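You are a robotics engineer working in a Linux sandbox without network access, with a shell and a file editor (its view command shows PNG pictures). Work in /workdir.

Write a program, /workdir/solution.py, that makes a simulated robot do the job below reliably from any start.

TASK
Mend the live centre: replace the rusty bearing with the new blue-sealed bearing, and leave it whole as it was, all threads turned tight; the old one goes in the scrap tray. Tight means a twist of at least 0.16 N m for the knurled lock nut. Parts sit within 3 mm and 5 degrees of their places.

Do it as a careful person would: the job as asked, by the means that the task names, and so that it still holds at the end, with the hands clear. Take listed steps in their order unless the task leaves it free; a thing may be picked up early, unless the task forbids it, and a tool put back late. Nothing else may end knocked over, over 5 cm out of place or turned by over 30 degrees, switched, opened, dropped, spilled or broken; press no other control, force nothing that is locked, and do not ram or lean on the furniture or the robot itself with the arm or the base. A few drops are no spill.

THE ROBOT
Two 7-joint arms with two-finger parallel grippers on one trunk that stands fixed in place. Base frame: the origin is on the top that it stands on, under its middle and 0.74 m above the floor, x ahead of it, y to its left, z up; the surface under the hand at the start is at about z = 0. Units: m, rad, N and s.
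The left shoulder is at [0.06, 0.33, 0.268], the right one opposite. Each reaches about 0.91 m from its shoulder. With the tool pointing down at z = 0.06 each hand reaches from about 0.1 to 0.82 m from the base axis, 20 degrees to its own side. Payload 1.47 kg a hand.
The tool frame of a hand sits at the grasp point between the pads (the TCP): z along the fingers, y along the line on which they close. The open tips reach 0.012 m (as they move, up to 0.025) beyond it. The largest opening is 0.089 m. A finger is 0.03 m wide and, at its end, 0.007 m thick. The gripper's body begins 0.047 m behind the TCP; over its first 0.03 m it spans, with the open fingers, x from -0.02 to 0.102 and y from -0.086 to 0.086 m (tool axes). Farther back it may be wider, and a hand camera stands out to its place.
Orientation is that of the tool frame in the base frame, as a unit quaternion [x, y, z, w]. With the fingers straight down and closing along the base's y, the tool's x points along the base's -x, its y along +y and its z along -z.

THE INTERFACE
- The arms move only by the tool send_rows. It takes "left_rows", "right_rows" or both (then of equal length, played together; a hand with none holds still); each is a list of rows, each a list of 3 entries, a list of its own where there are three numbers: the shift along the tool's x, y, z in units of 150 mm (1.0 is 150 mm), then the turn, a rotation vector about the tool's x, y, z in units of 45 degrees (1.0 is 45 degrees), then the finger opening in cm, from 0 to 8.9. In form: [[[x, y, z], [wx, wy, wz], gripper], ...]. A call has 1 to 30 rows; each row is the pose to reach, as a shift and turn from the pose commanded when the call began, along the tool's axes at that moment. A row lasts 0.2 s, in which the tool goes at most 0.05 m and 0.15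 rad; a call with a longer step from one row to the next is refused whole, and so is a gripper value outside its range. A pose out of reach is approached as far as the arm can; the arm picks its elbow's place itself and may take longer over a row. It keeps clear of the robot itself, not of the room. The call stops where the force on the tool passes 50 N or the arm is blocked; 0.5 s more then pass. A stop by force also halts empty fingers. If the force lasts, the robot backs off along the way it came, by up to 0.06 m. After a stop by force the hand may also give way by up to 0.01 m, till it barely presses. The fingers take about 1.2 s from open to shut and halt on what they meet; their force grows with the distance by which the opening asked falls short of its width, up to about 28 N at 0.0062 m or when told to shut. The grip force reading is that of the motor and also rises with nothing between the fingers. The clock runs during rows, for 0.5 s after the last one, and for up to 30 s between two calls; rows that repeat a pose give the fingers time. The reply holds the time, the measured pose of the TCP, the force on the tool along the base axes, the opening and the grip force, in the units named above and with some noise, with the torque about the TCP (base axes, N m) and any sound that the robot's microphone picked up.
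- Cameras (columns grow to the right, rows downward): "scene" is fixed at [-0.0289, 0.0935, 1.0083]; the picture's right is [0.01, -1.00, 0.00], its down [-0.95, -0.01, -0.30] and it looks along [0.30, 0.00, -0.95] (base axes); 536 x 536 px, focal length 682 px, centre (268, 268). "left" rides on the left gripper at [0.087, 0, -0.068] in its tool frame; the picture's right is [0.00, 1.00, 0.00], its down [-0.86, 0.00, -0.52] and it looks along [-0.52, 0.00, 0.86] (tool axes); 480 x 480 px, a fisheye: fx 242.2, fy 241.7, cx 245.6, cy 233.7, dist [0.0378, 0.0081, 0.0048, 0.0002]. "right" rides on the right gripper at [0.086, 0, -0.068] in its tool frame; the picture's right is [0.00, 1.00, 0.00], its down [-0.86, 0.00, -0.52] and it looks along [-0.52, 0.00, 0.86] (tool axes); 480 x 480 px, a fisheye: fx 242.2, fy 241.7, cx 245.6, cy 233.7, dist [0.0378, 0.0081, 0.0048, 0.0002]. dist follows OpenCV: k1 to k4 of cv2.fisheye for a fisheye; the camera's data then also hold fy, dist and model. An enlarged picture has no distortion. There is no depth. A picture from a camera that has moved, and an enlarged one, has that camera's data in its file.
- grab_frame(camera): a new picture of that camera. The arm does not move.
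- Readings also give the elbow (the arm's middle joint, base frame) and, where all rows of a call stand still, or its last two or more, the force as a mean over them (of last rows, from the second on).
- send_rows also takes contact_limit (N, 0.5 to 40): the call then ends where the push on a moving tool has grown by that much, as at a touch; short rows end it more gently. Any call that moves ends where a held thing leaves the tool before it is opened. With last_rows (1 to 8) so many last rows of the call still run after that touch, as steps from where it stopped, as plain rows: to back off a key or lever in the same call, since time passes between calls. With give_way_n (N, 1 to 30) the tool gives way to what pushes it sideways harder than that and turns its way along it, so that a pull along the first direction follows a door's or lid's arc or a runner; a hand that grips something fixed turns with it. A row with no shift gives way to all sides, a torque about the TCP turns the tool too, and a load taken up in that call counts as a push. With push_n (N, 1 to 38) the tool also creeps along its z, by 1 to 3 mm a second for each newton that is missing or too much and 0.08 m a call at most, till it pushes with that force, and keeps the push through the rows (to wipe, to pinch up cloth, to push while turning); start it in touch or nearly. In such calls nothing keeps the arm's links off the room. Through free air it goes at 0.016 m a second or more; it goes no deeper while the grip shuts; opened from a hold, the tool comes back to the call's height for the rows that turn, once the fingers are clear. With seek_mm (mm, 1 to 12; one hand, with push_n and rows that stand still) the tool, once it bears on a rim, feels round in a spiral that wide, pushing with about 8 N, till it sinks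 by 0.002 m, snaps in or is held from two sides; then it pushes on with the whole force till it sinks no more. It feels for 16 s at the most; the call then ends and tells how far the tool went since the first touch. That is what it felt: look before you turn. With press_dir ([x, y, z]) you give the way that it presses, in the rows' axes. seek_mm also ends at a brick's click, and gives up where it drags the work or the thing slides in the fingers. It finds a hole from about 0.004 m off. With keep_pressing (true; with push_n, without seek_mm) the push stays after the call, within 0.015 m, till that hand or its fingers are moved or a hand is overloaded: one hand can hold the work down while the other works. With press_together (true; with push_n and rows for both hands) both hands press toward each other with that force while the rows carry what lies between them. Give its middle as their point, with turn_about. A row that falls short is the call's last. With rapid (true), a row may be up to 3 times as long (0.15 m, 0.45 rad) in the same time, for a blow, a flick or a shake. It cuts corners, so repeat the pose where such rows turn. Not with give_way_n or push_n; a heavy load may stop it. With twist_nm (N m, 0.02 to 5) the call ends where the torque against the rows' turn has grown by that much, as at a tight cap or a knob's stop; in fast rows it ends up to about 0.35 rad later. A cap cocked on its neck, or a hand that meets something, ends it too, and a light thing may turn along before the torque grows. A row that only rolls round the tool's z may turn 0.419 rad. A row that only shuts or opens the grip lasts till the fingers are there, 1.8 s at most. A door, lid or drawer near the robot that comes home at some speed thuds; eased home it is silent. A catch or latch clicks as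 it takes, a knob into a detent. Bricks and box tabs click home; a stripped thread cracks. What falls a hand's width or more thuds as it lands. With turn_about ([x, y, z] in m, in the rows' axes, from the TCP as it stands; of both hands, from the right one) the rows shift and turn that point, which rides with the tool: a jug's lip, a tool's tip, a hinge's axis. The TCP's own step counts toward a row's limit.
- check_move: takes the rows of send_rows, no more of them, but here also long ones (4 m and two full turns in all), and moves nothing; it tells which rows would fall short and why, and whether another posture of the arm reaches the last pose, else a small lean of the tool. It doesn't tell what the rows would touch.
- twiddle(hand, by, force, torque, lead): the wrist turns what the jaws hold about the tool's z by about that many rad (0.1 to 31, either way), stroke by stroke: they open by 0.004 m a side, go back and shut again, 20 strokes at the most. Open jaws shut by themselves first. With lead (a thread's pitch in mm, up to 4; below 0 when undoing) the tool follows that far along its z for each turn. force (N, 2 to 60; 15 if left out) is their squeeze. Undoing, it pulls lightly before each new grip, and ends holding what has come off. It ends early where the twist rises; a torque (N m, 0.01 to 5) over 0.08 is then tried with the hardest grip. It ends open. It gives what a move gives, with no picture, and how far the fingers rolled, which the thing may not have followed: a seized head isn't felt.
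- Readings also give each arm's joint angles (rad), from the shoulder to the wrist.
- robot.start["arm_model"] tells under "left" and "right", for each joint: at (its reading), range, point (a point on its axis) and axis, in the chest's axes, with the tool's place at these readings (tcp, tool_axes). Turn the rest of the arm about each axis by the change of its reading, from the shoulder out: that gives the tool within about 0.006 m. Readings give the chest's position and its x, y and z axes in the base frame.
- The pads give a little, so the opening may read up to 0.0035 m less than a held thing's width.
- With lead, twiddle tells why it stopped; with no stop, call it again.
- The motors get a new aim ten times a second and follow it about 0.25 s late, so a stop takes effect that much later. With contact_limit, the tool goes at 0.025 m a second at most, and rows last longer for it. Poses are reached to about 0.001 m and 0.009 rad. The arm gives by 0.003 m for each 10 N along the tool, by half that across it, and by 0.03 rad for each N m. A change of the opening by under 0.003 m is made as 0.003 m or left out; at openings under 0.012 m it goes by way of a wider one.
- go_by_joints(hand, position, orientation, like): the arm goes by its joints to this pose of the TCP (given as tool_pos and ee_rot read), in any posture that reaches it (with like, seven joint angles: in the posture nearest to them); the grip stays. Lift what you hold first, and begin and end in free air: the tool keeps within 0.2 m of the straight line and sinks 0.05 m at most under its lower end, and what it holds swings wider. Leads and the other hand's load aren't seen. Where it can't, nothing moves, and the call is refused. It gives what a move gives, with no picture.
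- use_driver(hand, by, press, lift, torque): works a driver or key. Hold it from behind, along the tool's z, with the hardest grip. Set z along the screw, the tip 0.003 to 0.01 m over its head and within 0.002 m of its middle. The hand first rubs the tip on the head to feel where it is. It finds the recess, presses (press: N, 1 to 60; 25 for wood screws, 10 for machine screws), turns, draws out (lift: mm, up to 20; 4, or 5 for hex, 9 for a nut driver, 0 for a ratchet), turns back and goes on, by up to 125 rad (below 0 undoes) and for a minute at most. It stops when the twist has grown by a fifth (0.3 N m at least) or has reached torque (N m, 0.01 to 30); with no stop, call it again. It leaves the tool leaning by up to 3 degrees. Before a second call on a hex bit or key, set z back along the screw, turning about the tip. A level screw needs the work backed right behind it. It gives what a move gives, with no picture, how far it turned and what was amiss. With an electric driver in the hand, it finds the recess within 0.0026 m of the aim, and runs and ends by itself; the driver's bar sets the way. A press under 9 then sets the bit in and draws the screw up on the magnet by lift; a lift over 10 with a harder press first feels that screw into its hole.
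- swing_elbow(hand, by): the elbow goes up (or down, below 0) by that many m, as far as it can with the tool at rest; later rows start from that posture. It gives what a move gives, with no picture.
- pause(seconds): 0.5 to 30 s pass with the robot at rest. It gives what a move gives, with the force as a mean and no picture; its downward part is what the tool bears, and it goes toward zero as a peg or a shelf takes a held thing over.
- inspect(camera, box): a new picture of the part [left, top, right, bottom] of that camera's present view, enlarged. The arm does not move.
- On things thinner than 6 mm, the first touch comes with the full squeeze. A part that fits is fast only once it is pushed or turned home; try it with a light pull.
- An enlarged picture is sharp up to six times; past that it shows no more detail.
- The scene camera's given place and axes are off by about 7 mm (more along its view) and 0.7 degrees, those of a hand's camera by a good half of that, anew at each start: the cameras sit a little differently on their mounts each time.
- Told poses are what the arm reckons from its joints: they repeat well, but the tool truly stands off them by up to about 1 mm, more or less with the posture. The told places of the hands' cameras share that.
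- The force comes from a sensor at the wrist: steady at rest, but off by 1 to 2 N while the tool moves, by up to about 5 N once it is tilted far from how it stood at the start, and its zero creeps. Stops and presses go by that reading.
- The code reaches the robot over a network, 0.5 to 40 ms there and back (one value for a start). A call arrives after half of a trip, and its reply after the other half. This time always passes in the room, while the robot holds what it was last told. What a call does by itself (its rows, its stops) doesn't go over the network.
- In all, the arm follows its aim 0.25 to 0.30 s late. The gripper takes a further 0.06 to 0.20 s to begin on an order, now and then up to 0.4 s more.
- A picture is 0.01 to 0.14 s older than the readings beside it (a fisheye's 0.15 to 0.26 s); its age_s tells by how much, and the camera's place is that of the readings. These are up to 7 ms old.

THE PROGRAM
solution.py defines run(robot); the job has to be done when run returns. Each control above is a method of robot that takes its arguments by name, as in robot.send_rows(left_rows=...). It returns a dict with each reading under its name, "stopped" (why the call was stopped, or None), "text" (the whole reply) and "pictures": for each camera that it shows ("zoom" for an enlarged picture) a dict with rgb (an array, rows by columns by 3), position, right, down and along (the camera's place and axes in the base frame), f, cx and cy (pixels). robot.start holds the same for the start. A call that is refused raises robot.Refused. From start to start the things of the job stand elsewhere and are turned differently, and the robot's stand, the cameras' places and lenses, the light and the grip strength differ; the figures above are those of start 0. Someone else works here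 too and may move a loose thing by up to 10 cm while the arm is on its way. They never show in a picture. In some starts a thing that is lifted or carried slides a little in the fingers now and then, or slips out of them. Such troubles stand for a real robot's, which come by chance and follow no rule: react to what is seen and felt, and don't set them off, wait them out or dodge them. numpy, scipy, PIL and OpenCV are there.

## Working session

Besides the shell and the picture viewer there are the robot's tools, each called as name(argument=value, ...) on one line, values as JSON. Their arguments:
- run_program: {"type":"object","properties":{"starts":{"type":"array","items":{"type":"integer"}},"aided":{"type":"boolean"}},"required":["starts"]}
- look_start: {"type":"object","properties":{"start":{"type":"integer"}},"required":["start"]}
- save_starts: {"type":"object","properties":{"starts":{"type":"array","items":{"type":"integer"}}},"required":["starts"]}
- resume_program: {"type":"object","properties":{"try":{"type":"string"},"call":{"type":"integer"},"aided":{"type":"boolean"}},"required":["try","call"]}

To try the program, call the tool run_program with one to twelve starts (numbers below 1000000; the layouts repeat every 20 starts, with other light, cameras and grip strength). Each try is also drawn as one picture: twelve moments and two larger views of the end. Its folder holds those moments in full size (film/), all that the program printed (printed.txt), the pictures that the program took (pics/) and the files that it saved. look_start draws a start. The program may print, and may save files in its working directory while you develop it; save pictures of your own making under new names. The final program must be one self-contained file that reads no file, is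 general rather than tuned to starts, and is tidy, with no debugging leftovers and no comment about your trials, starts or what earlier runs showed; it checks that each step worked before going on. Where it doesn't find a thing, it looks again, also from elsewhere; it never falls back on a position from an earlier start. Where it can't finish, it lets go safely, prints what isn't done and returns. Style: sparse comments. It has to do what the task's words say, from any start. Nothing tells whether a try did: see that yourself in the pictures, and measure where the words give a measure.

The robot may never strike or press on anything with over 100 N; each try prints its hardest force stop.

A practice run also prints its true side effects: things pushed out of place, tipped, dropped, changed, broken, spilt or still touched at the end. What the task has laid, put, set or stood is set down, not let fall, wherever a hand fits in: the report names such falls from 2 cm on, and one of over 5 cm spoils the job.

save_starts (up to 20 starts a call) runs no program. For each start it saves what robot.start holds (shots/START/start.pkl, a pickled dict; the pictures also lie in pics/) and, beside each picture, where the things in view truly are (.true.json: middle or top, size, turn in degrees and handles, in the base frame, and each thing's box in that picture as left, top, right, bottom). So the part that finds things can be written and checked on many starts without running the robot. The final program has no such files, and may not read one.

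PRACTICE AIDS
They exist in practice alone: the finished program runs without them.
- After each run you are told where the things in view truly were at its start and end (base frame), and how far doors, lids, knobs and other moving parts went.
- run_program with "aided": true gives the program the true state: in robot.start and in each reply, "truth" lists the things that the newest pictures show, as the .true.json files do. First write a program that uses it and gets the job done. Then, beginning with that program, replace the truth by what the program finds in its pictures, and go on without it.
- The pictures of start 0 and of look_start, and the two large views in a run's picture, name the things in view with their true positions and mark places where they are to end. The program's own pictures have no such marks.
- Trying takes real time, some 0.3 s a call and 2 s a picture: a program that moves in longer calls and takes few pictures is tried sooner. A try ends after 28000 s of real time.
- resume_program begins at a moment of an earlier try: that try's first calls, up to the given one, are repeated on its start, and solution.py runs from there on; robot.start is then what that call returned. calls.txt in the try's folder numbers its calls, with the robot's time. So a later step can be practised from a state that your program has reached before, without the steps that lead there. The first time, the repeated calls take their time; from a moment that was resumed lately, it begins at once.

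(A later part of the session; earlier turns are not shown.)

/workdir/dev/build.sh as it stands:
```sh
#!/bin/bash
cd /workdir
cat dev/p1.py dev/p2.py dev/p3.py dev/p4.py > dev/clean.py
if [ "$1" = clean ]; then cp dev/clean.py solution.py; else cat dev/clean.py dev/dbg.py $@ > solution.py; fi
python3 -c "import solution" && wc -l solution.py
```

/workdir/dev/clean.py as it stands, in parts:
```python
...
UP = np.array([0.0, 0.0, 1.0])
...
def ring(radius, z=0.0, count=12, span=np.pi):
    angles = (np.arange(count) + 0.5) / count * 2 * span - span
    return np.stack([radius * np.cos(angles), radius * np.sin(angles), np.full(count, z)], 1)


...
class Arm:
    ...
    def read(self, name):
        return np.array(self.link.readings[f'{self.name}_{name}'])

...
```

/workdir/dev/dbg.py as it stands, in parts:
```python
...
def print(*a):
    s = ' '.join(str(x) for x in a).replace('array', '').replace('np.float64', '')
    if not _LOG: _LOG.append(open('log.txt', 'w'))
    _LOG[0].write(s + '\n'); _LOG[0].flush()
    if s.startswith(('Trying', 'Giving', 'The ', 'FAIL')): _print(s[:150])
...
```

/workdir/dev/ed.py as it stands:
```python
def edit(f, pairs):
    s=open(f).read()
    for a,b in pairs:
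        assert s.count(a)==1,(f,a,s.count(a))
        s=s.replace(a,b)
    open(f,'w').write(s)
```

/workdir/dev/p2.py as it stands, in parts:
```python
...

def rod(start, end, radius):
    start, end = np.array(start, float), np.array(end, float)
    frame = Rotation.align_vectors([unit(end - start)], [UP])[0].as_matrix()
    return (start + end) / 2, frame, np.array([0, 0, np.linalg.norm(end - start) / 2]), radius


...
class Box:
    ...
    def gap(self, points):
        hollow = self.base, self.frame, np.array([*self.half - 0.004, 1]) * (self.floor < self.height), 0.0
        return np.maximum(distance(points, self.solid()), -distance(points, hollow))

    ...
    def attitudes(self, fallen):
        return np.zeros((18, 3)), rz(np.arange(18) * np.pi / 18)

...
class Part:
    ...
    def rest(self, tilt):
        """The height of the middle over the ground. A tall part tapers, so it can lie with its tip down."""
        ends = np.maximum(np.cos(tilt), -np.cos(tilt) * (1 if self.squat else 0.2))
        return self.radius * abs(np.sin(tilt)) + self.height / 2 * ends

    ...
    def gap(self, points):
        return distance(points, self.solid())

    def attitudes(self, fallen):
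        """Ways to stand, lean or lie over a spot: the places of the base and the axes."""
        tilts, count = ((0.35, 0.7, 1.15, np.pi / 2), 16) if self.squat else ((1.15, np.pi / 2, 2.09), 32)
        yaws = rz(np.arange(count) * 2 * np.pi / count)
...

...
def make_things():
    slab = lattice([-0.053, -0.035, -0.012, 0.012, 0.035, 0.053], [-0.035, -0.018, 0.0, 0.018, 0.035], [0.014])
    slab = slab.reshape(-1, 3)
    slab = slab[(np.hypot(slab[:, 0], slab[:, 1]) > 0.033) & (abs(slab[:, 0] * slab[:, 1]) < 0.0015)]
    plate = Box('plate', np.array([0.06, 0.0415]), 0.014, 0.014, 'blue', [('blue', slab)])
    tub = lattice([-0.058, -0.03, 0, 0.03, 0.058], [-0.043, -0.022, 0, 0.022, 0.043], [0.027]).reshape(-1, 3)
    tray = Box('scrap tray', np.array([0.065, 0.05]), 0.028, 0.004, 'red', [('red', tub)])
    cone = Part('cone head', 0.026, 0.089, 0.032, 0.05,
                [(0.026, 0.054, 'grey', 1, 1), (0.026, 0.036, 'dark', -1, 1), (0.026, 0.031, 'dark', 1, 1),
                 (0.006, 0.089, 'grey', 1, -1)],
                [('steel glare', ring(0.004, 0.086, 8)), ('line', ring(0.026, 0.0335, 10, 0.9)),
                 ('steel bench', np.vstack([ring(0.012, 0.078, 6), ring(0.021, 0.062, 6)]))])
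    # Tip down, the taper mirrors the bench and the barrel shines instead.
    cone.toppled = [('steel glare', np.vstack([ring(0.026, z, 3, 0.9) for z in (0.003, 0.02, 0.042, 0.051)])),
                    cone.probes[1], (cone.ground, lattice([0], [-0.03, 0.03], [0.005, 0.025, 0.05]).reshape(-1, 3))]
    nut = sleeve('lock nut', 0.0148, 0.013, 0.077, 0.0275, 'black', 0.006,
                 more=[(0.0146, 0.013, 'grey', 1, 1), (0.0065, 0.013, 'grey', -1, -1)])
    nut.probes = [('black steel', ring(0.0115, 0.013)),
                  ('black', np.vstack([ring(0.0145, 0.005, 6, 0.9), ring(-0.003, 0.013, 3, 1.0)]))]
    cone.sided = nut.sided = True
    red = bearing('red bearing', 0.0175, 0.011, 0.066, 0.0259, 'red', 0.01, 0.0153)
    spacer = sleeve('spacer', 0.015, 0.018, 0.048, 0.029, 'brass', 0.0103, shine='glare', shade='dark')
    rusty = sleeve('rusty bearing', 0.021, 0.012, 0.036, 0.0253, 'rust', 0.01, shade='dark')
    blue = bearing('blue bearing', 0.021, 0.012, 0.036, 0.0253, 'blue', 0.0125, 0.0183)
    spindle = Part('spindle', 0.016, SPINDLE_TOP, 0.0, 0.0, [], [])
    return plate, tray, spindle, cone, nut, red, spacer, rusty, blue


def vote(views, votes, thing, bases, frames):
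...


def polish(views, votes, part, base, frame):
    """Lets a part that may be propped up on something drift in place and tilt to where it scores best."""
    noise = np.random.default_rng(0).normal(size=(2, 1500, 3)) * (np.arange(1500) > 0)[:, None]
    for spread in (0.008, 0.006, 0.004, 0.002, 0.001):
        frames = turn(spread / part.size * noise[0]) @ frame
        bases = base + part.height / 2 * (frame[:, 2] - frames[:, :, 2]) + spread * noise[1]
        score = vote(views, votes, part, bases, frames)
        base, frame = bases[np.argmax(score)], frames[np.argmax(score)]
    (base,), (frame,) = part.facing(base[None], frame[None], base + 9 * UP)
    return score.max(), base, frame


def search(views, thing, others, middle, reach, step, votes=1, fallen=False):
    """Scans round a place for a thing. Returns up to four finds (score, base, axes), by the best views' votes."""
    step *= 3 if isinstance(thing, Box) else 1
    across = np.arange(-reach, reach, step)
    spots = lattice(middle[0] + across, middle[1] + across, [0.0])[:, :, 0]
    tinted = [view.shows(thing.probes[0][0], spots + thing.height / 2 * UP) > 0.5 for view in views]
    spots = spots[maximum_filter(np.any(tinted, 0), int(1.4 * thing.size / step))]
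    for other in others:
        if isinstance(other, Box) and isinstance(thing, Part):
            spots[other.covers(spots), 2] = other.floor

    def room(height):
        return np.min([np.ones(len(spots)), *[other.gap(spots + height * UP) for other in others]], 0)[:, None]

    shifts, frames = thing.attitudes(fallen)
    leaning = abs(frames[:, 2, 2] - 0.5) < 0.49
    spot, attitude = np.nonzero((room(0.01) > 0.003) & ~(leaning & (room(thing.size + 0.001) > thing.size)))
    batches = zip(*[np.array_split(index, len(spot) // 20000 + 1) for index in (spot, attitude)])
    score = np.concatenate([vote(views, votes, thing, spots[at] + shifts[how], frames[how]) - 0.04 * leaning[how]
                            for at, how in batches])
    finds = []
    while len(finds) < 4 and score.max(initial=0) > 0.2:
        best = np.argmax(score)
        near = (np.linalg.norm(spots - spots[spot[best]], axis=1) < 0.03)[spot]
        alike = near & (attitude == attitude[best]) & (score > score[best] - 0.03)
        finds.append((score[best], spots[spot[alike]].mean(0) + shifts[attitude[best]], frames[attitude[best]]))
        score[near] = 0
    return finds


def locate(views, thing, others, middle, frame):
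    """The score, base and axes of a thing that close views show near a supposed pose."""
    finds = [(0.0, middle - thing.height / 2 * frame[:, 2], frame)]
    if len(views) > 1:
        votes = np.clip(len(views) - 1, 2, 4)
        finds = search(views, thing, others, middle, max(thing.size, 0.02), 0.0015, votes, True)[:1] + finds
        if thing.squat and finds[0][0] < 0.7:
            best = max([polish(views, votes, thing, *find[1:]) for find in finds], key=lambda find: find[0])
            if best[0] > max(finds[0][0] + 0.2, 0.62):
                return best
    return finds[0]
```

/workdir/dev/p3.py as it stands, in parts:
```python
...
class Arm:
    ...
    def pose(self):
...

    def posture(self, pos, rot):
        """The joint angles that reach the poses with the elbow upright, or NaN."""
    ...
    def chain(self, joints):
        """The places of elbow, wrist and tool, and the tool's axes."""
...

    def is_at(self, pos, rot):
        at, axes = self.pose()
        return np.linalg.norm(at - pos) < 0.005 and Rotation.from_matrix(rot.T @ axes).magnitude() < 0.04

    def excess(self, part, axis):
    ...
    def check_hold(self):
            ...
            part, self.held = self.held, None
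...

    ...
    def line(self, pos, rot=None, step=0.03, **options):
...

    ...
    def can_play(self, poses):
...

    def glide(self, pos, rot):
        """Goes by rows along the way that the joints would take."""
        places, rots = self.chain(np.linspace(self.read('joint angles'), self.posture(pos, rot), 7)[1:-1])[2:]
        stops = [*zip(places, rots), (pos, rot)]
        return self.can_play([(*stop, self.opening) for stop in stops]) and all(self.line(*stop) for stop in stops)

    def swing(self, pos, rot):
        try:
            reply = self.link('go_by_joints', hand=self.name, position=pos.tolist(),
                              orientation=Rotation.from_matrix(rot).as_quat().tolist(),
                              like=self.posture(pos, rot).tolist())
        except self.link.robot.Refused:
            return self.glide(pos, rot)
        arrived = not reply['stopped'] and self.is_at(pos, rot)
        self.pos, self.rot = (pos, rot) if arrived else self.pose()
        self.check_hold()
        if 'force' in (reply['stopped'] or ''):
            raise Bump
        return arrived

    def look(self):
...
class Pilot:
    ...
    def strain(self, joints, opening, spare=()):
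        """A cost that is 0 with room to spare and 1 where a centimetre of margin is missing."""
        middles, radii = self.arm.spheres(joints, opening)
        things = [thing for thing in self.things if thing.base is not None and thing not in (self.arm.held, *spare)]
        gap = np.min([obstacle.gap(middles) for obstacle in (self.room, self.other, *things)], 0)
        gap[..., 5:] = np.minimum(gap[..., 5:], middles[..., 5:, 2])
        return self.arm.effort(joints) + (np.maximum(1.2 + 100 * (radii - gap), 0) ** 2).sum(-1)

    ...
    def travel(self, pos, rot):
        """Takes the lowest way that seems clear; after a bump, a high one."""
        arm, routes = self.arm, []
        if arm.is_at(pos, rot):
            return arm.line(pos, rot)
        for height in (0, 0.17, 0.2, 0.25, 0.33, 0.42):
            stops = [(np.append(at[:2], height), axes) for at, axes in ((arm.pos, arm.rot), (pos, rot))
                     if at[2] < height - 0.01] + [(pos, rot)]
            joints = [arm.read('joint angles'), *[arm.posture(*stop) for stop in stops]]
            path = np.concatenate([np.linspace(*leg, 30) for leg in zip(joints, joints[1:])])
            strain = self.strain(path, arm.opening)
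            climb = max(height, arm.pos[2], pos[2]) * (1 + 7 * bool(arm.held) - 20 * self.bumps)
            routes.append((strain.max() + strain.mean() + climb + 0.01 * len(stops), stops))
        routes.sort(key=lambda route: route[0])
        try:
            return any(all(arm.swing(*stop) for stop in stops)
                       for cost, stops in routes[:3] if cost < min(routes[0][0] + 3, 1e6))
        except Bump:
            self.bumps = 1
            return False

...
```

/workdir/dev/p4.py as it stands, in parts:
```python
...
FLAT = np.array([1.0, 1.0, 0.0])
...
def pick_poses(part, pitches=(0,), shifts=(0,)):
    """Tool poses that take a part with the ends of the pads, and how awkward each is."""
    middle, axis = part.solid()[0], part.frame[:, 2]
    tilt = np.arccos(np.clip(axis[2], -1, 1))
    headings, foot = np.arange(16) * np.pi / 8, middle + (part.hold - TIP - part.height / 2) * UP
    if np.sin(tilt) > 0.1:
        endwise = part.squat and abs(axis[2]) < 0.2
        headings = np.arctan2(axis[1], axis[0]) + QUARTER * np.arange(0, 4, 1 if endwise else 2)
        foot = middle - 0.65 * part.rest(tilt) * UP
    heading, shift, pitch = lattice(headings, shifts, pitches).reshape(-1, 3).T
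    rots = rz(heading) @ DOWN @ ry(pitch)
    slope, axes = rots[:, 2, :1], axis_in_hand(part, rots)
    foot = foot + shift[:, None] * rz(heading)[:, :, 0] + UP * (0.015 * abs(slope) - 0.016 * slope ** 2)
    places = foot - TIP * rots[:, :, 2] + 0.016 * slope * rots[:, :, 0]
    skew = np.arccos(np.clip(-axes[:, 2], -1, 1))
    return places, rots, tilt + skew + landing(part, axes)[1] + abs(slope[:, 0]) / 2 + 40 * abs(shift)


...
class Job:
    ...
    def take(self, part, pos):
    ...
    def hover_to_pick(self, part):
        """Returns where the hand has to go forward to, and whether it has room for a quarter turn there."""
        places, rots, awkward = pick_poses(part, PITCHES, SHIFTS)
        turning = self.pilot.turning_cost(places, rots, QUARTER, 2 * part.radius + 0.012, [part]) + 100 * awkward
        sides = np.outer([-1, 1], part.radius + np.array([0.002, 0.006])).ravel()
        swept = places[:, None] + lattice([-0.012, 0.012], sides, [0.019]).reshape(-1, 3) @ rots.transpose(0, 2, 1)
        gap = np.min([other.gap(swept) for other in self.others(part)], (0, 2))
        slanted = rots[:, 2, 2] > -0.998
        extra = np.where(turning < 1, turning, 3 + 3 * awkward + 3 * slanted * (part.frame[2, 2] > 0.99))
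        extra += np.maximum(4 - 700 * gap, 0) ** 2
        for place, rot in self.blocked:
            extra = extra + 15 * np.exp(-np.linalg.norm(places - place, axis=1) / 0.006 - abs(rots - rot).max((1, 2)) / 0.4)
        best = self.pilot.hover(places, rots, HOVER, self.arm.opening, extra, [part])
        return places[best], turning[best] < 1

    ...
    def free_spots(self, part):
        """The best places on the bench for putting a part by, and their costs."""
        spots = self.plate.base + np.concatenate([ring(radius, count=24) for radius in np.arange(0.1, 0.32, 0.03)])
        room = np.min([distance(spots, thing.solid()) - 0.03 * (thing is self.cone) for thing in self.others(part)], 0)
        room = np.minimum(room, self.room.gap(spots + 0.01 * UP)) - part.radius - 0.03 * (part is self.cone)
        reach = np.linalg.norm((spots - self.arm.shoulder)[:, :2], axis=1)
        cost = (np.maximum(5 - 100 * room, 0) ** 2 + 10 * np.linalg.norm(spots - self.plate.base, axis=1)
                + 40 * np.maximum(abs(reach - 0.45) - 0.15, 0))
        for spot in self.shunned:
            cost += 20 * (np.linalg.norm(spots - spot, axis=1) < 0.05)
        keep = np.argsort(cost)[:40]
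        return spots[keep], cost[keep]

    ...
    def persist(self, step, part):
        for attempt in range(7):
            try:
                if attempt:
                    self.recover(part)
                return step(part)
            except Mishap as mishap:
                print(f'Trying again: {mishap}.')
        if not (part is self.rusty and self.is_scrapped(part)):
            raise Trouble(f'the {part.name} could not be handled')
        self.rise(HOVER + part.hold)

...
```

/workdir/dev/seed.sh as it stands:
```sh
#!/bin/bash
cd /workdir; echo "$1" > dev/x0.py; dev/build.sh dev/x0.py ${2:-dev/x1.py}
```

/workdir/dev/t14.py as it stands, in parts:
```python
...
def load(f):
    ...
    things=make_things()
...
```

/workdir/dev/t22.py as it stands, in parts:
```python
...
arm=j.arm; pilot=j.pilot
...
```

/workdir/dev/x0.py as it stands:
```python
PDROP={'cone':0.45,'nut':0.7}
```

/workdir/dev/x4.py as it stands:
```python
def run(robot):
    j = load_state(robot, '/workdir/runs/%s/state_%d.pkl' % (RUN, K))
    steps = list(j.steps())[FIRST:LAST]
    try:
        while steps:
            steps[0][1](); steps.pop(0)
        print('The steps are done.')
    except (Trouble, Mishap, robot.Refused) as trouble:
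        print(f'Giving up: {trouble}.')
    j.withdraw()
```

View /workdir/dev/o.png

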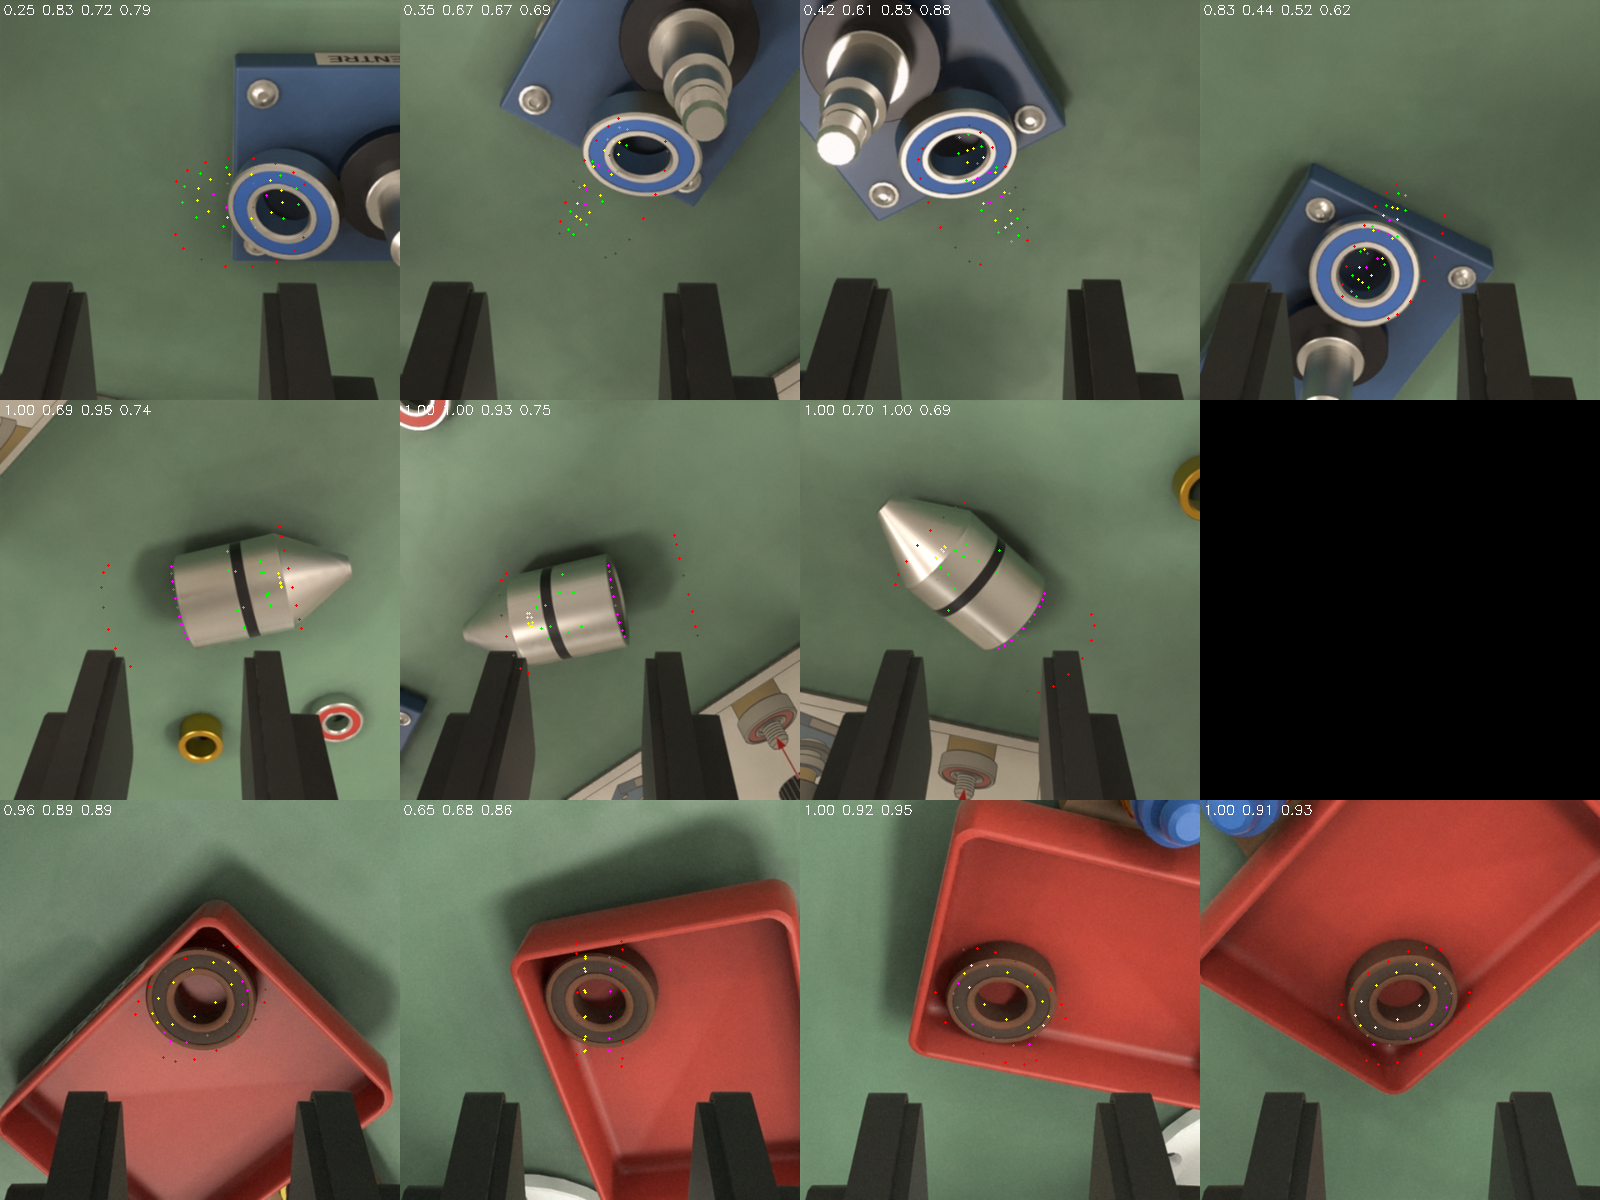

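```bash
cd /workdir; cat > dev/t27.py <<'E'
import sys; A=sys.argv[:]; sys.argv.append('x')
exec(open('/workdir/dev/t14.py').read().split("if __name__")[0])
for f in sorted(glob.glob('/workdir/runs/%s/search_*.pkl'%A[1]),key=lambda f:(f.split('search_')[0],int(f.split('_')[-1][:-4]))):
    d=pickle.load(open(f,'rb'))
    if d['args'][1]>0.1 or d['thing']==4: continue
    d,views,thing,others=load(f)
    nut=make_things()[4]; out=[]
    others=[o for o in others if o.name!='lock nut']
    for c in ('black','dark'):
        nut.probes[1]=(c,nut.probes[1][1])
        s,b,fr=locate(views,nut,others,d['args'][0],np.eye(3)); out.append((round(float(s),2),b.round(3).tolist()))
    if out[1][0]>0.4: print(f[14:-4],thing.name,len(views),out,'nut at',d['things'][4][0])
E
time python3 dev/t27.py '0*'
```

```text
020_start47/search_405 cone head 4 [(0.0, [0.192, 0.511, 0.059]), (0.67, [0.212, 0.511, 0.076])] nut at [0.211 0.51  0.078]
024_start90/search_524 spacer 5 [(0.89, [0.24, 0.73, 0.003]), (0.88, [0.24, 0.731, 0.001])] nut at [0.239 0.73  0.   ]
024_start90/search_879 blue bearing 4 [(0.0, [0.213, 0.573, 0.019]), (0.65, [0.224, 0.521, 0.012])] nut at [0.239 0.73  0.   ]
024_start94/search_419 blue bearing 6 [(0.96, [-0.136, -0.093, -0.002]), (0.95, [-0.139, -0.091, -0.002])] nut at [-0.136 -0.093  0.   ]
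031_start138/search_232 rusty bearing 5 [(0.34, [0.278, 0.033, 0.0]), (0.68, [0.272, 0.032, -0.001])] nut at [0.277 0.031 0.   ]
031_start138/search_935 blue bearing 5 [(0.83, [0.277, 0.04, 0.003]), (0.81, [0.277, 0.04, 0.003])] nut at [0.277 0.031 0.   ]
real	2m13.613s
user	2m11.856s
sys	0m1.381s
```

```bash
cd /workdir; python3 - <<'E'
exec(open('dev/ed.py').read())
edit('dev/p2.py',[
("""def rod(start, end, radius):""","""def clearance(things, points):
    return np.min([np.ones(points.shape[:-1]), *[thing.gap(points) for thing in things]], 0)


def rod(start, end, radius):"""),
("""('black', np.vstack([ring(0.0145, 0.005, 6, 0.9)""","""('dark', np.vstack([ring(0.0145, 0.005, 6, 0.9)"""),
("def polish(views, votes, part, base, frame):","def polish(views, votes, part, others, base, frame):"),
("""        bases = base + part.height / 2 * (frame[:, 2] - frames[:, :, 2]) + spread * noise[1]
        score = vote(views, votes, part, bases, frames)
""","""        middles = base + part.height / 2 * frame[:, 2] + spread * noise[1]
        bases = middles - part.height / 2 * frames[:, :, 2]
        score = vote(views, votes, part, bases, frames) * (clearance(others, middles) > 0.004)
"""),
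("""
    def room(height):
        return np.min([np.ones(len(spots)), *[other.gap(spots + height * UP) for other in others]], 0)[:, None]

    shifts, frames = thing.attitudes(fallen)
    leaning = abs(frames[:, 2, 2] - 0.5) < 0.49
    spot, attitude = np.nonzero((room(0.01) > 0.003) & ~(leaning & (room(thing.size + 0.001) > thing.size)))
""","""    shifts, frames = thing.attitudes(fallen)
    leaning = abs(frames[:, 2, 2] - 0.5) < 0.49
    vacant = clearance(others, spots + 0.01 * UP) > 0.003
    propped = clearance(others, spots + (thing.size + 0.001) * UP) < thing.size
    spot, attitude = np.nonzero(vacant[:, None] & (propped[:, None] | ~leaning))
"""),
("polish(views, votes, thing, *find[1:])","polish(views, votes, thing, others, *find[1:])"),
])
edit('dev/p3.py',[
("""    def glide(self, pos, rot):
        \"\"\"Goes by rows along the way that the joints would take.\"\"\"
        places, rots = self.chain(np.linspace(self.read('joint angles'), self.posture(pos, rot), 7)[1:-1])[2:]
        stops = [*zip(places, rots), (pos, rot)]
        return self.can_play([(*stop, self.opening) for stop in stops]) and all(self.line(*stop) for stop in stops)

    def swing(self, pos, rot):
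        try:
            reply = self.link('go_by_joints', hand=self.name, position=pos.tolist(),
                              orientation=Rotation.from_matrix(rot).as_quat().tolist(),
                              like=self.posture(pos, rot).tolist())
        except self.link.robot.Refused:
            return self.glide(pos, rot)
        arrived = not reply['stopped'] and self.is_at(pos, rot)
        self.pos, self.rot = (pos, rot) if arrived else self.pose()
        self.check_hold()
        if 'force' in (reply['stopped'] or ''):
            raise Bump
        return arrived
""","""    def got_near(self, pos, rot):
        if 'force' in (self.link.readings['stopped'] or ''):
            raise Bump
        return self.is_at(pos, rot, 4)

    def swing(self, pos, rot):
        \"\"\"Goes by the joints, or else by rows along the way that they would take. Returns whether it got near.\"\"\"
        joints = self.posture(pos, rot)
        try:
            self.link('go_by_joints', hand=self.name, position=pos.tolist(),
                      orientation=Rotation.from_matrix(rot).as_quat().tolist(), like=joints.tolist())
        except self.link.robot.Refused:
            places, rots = self.chain(np.linspace(self.read('joint angles'), joints, 7)[1:-1])[2:]
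            return all(self.line(*stop) or self.got_near(*stop) for stop in [*zip(places, rots), (pos, rot)])
        self.pos, self.rot = (pos, rot) if self.is_at(pos, rot) else self.pose()
        self.check_hold()
        return self.got_near(pos, rot)
"""),
("""    def is_at(self, pos, rot):
        at, axes = self.pose()
        return np.linalg.norm(at - pos) < 0.005 and Rotation.from_matrix(rot.T @ axes).magnitude() < 0.04
""","""    def is_at(self, pos, rot, slack=1):
        at, axes = self.pose()
        return max(np.linalg.norm(at - pos) / 0.005, Rotation.from_matrix(rot.T @ axes).magnitude() / 0.04) < slack
"""),
("""        gap = np.min([obstacle.gap(middles) for obstacle in (self.room, self.other, *things)], 0)
""","""        gap = clearance([self.room, self.other, *things], middles)
"""),
("""            return any(all(arm.swing(*stop) for stop in stops)
""","""            return any(all(arm.swing(*stop) for stop in stops) and arm.is_at(pos, rot)
"""),
])
edit('dev/p4.py',[
("""        foot = middle - 0.65 * part.rest(tilt) * UP
""","""        foot = middle - 0.65 * part.rest(tilt) * UP - (0 if part.squat else 0.008) * axis
"""),
("""        gap = np.min([other.gap(swept) for other in self.others(part)], (0, 2))
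""","""        gap = clearance(self.others(part), swept).min(1)
"""),
("np.arange(0.1, 0.32, 0.03)","np.arange(0.1, 0.44, 0.03)"),
("""        cost = (np.maximum(5 - 100 * room, 0) ** 2 + 10 * np.linalg.norm(spots - self.plate.base, axis=1)
                + 40 * np.maximum(abs(reach - 0.45) - 0.15, 0))
""","""        ways = np.linspace(self.arm.pos * FLAT, spots, 8) + 0.25 * UP
        narrows = np.maximum(0.1 - clearance([self.room, self.pilot.other], ways), 0).mean(0)
        lengths = np.linalg.norm(spots - self.plate.base, axis=1) + np.linalg.norm(ways[-1] - ways[0], axis=1)
        cost = (np.maximum(5 - 100 * room, 0) ** 2 + 5 * lengths + 100 * narrows
                + 100 * np.maximum(abs(reach - 0.45) - 0.17, 0))
"""),
("np.argsort(cost)[:40]","np.argsort(cost)[:80]"),
("for attempt in range(7):","for attempt in range(12):"),
])
E
dev/build.sh; python3 dev/t22.py 031_start174 166 "
s,c=j.free_spots(j.nut)
print(np.c_[s[:,:2],c].round(2)[:80:4])
t0=time.time()
j.park(j.nut)" 200 | cut -c1-200 | awk 'NR<26 || NR%12==0'
```

```text
1438 solution.py
at [ 0.1019 -0.072   0.1535] [ 1.403 -0.67   0.009  2.841  0.003  0.969  1.41 ] lock nut [('plate', array([ 0.1416, -0.0565,  0.    ])), ('scrap tray', array([ 0.3506, -0.2677,  0.    ])), ('spindle',
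walls [(array([-0.7079,  0.7063,  0.    ]), np.float64(0.4046054798606086)), (array([ 0.7079, -0.7063, -0.    ]), np.float64(1.4051608898223202)), (array([ 0.7063,  0.7079, -0.    ]), np.float64(0.510
[[-0.08 -0.09  3.83]
 [-0.08  0.24  4.76]
 [-0.06  0.1   5.43]
 [-0.15  0.17  5.86]
 [-0.2   0.21  6.65]
 [-0.17 -0.02  6.88]
 [-0.01 -0.12  7.15]
 [-0.17  0.07  7.45]
 [-0.03 -0.13  7.68]
 [ 0.11  0.19  8.07]
 [ 0.28 -0.4   8.51]
 [-0.12 -0.16  9.22]
 [-0.09  0.04 10.39]
 [ 0.39 -0.37 11.01]
 [ 0.08  0.02 11.6 ]
 [ 0.1  -0.15 12.19]
 [-0.01 -0.17 12.84]
 [ 0.03  0.2  13.79]
 [ 0.03  0.09 14.04]
 [ 0.01  0.26 14.56]]
>> park lock nut t=277 #166
5.19 (0.0 0.0 5.0) [ 0.3062 -0.4537  0.0275] pitch 0.00 [-0.47 -0.57 -0.    2.83  0.    0.89  0.71] |  effort 0.0
5.19 (0.0 0.0 5.0) [ 0.3062 -0.4537  0.0275] pitch 0.00 [-0.47 -0.57 -0.    2.83  0.    0.89  0.32] |  effort 0.0
8.11 (0.2 0.0 7.7) [ 0.2947 -0.426   0.0275] pitch 0.00 [-0.39 -0.68 -0.    2.89  0.    0.93  0.  ] | solid6:s18:7 effort 0.0
17.63 (2.1 0.0 15.5) [-0.0288  0.1657  0.0275] pitch 0.00 [1.75 0.21 0.   2.04 0.   0.89 1.36] | solid1:s18:-2 effort 0.0
17.92 (2.1 0.0 15.5) [-0.0288  0.1657  0.0275] pitch 0.00 [ 1.75  0.21  0.    2.04  0.    0.89 -2.18] | solid1:s18:-2 effort 0.0
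25.29 (3.2 0.0 21.9) [ 0.2832 -0.3983  0.0275] pitch 0.00 [-0.3  -0.79 -0.    2.95  0.    0.98 -0.69] | solid6:s18:-4 effort 0.5
27.93 (0.1 0.0 27.7) [0.026  0.0943 0.0275] pitch 0.00 [ 1.65 -0.02 -0.    2.34  0.    0.82  0.08] | solid2:s13:9 effort 0.0
31.28 (2.8 0.0 28.4) [ 0.0492 -0.0947  0.0275] pitch 0.00 [ 1.62 -0.78 -0.    2.94  0.    0.98  2.4 ] | solid6:s18:-3 effort 0.4
33.62 (4.7 0.3 28.4) [ 0.0492 -0.0947  0.0275] pitch 0.00 [ 1.62 -0.78 -0.    2.94  0.    0.98 -1.13] | solid2:s9:5 solid2:s10:3 solid2:s12:4 solid6:s18:-3 effort 0.4
36.29 (5.4 0.0 30.7) [-0.0062 -0.1177  0.0275] pitch 0.00 [ 1.87 -0.85 -0.    2.98  0.    1.02 -0.88] | solid6:s18:-9 effort 1.1
37.05 (5.2 0.5 31.0) [-0.0471  0.1895  0.0275] pitch 0.00 [ 1.77  0.29  0.    1.93  0.    0.92 -1.76] | solid1:s18:-11 effort 0.0
39.38 (5.4 2.9 30.7) [-0.0062 -0.1177  0.0275] pitch 0.00 [ 1.87 -0.85 -0.    2.98  0.    1.02 -2.45] | solid6:s18:-9 effort 1.1
40.45 (2.8 0.0 37.3) [ 0.3851 -0.3738  0.0275] pitch 0.00 [-0.13 -0.36 -0.    2.67  0.    0.83 -2.1 ] | cells:s8:6 cells:s9:-3 cells:s10:6 effort 0.0
42.79 (16.4 0.0 26.3) [ 0.0215 -0.1062  0.0275] pitch 0.00 [ 1.74 -0.82 -0.    2.96  0.    1.    0.56] | solid2:s12:-23 solid6:s18:-7 effort 0.8
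43.17 (5.5 2.8 34.4) [-0.0653  0.2133  0.0275] pitch 0.00 [ 1.8   0.38  0.    1.81  0.    0.96 -2.91] | solid1:s18:-11 solid1:s19:8 effort 0.0
44.92 (7.5 0.0 37.3) [ 0.3851 -0.3738  0.0275] pitch 0.00 [-0.13 -0.36 -0.    2.67  0.    0.83  1.83] | scrap tray:s2:-0 scrap tray:s8:-3 cells:s5:5 cells:s6:0 cells:s7:-2 effort 0.0
45.34 (7.9 0.0 37.3) [ 0.3851 -0.3738  0.0275] pitch 0.00 [-0.13 -0.36 -0.    2.67  0.    0.83  2.22] | scrap tray:s2:-0 scrap tray:s4:2 scrap tray:s8:-8 cells:s7:-1 effort 0.0
46.55 (7.4 4.6 34.4) [-0.0653  0.2133  0.0275] pitch 0.00 [ 1.8   0.38  0.    1.81  0.    0.96 -0.56] | solid1:s18:-11 solid1:s19:8 cells:s12:-1 effort 0.0
0.33 max 1.79 mean 0.14 6 cells:s12:-1 effort 0.0
```

```bash
cd /workdir; sed -i 's/np.argsort(cost)\[:80\]/np.argsort(cost)[:120]/' dev/p4.py; dev/seed.sh "RUN,K,FIRST,LAST='031_start174',181,3,11" dev/x4.py
```

```text
1449 solution.py
```

resume_program(try="031_start174", call=181, aided=true)

```text
start 174: the program ran to its end; ended at 937 s after 481 calls; force stops 0; side effects: none; picture: runs/032_start174/film.png
truly, at the start (base frame, m): blue-sealed bearing middle [0.044, 0.141, 0.006], turned 24.0 degrees; cone head middle [0.141, -0.057, 0.076], turned -45.0 degrees; centre scrap top [0.354, -0.269, 0.004], turned -45.0 degrees; leaflet middle [0.355, 0.022, 0.133], turned -35.0 degrees; blue valve middle [0.481, -0.382, 0.038], turned -45.0 degrees; red valve middle [0.523, -0.424, 0.038], turned -45.0 degrees; yellow valve middle [0.566, -0.466, 0.038], turned -45.0 degrees; valve block middle [0.523, -0.424, 0.008], turned -45.0 degrees; scrap tray middle [0.354, -0.269, 0.014], turned -45.0 degrees
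truly, at the end (base frame, m): blue-sealed bearing middle [0.142, -0.056, 0.042], turned 114.0 degrees; brass spacer middle [0.141, -0.056, 0.057], turned 90.0 degrees; cone head middle [0.142, -0.056, 0.076], turned 135.0 degrees; rusty bearing middle [0.353, -0.269, 0.01], turned -90.0 degrees; centre scrap top [0.354, -0.269, 0.004], turned -45.0 degrees; leaflet middle [0.355, 0.022, 0.133], turned -35.0 degrees; scrap tray middle [0.354, -0.269, 0.014], turned -45.0 degrees
Trying again: the hand cannot get there.
The lock nut has taken 0.41 N m.
The steps are done.
```

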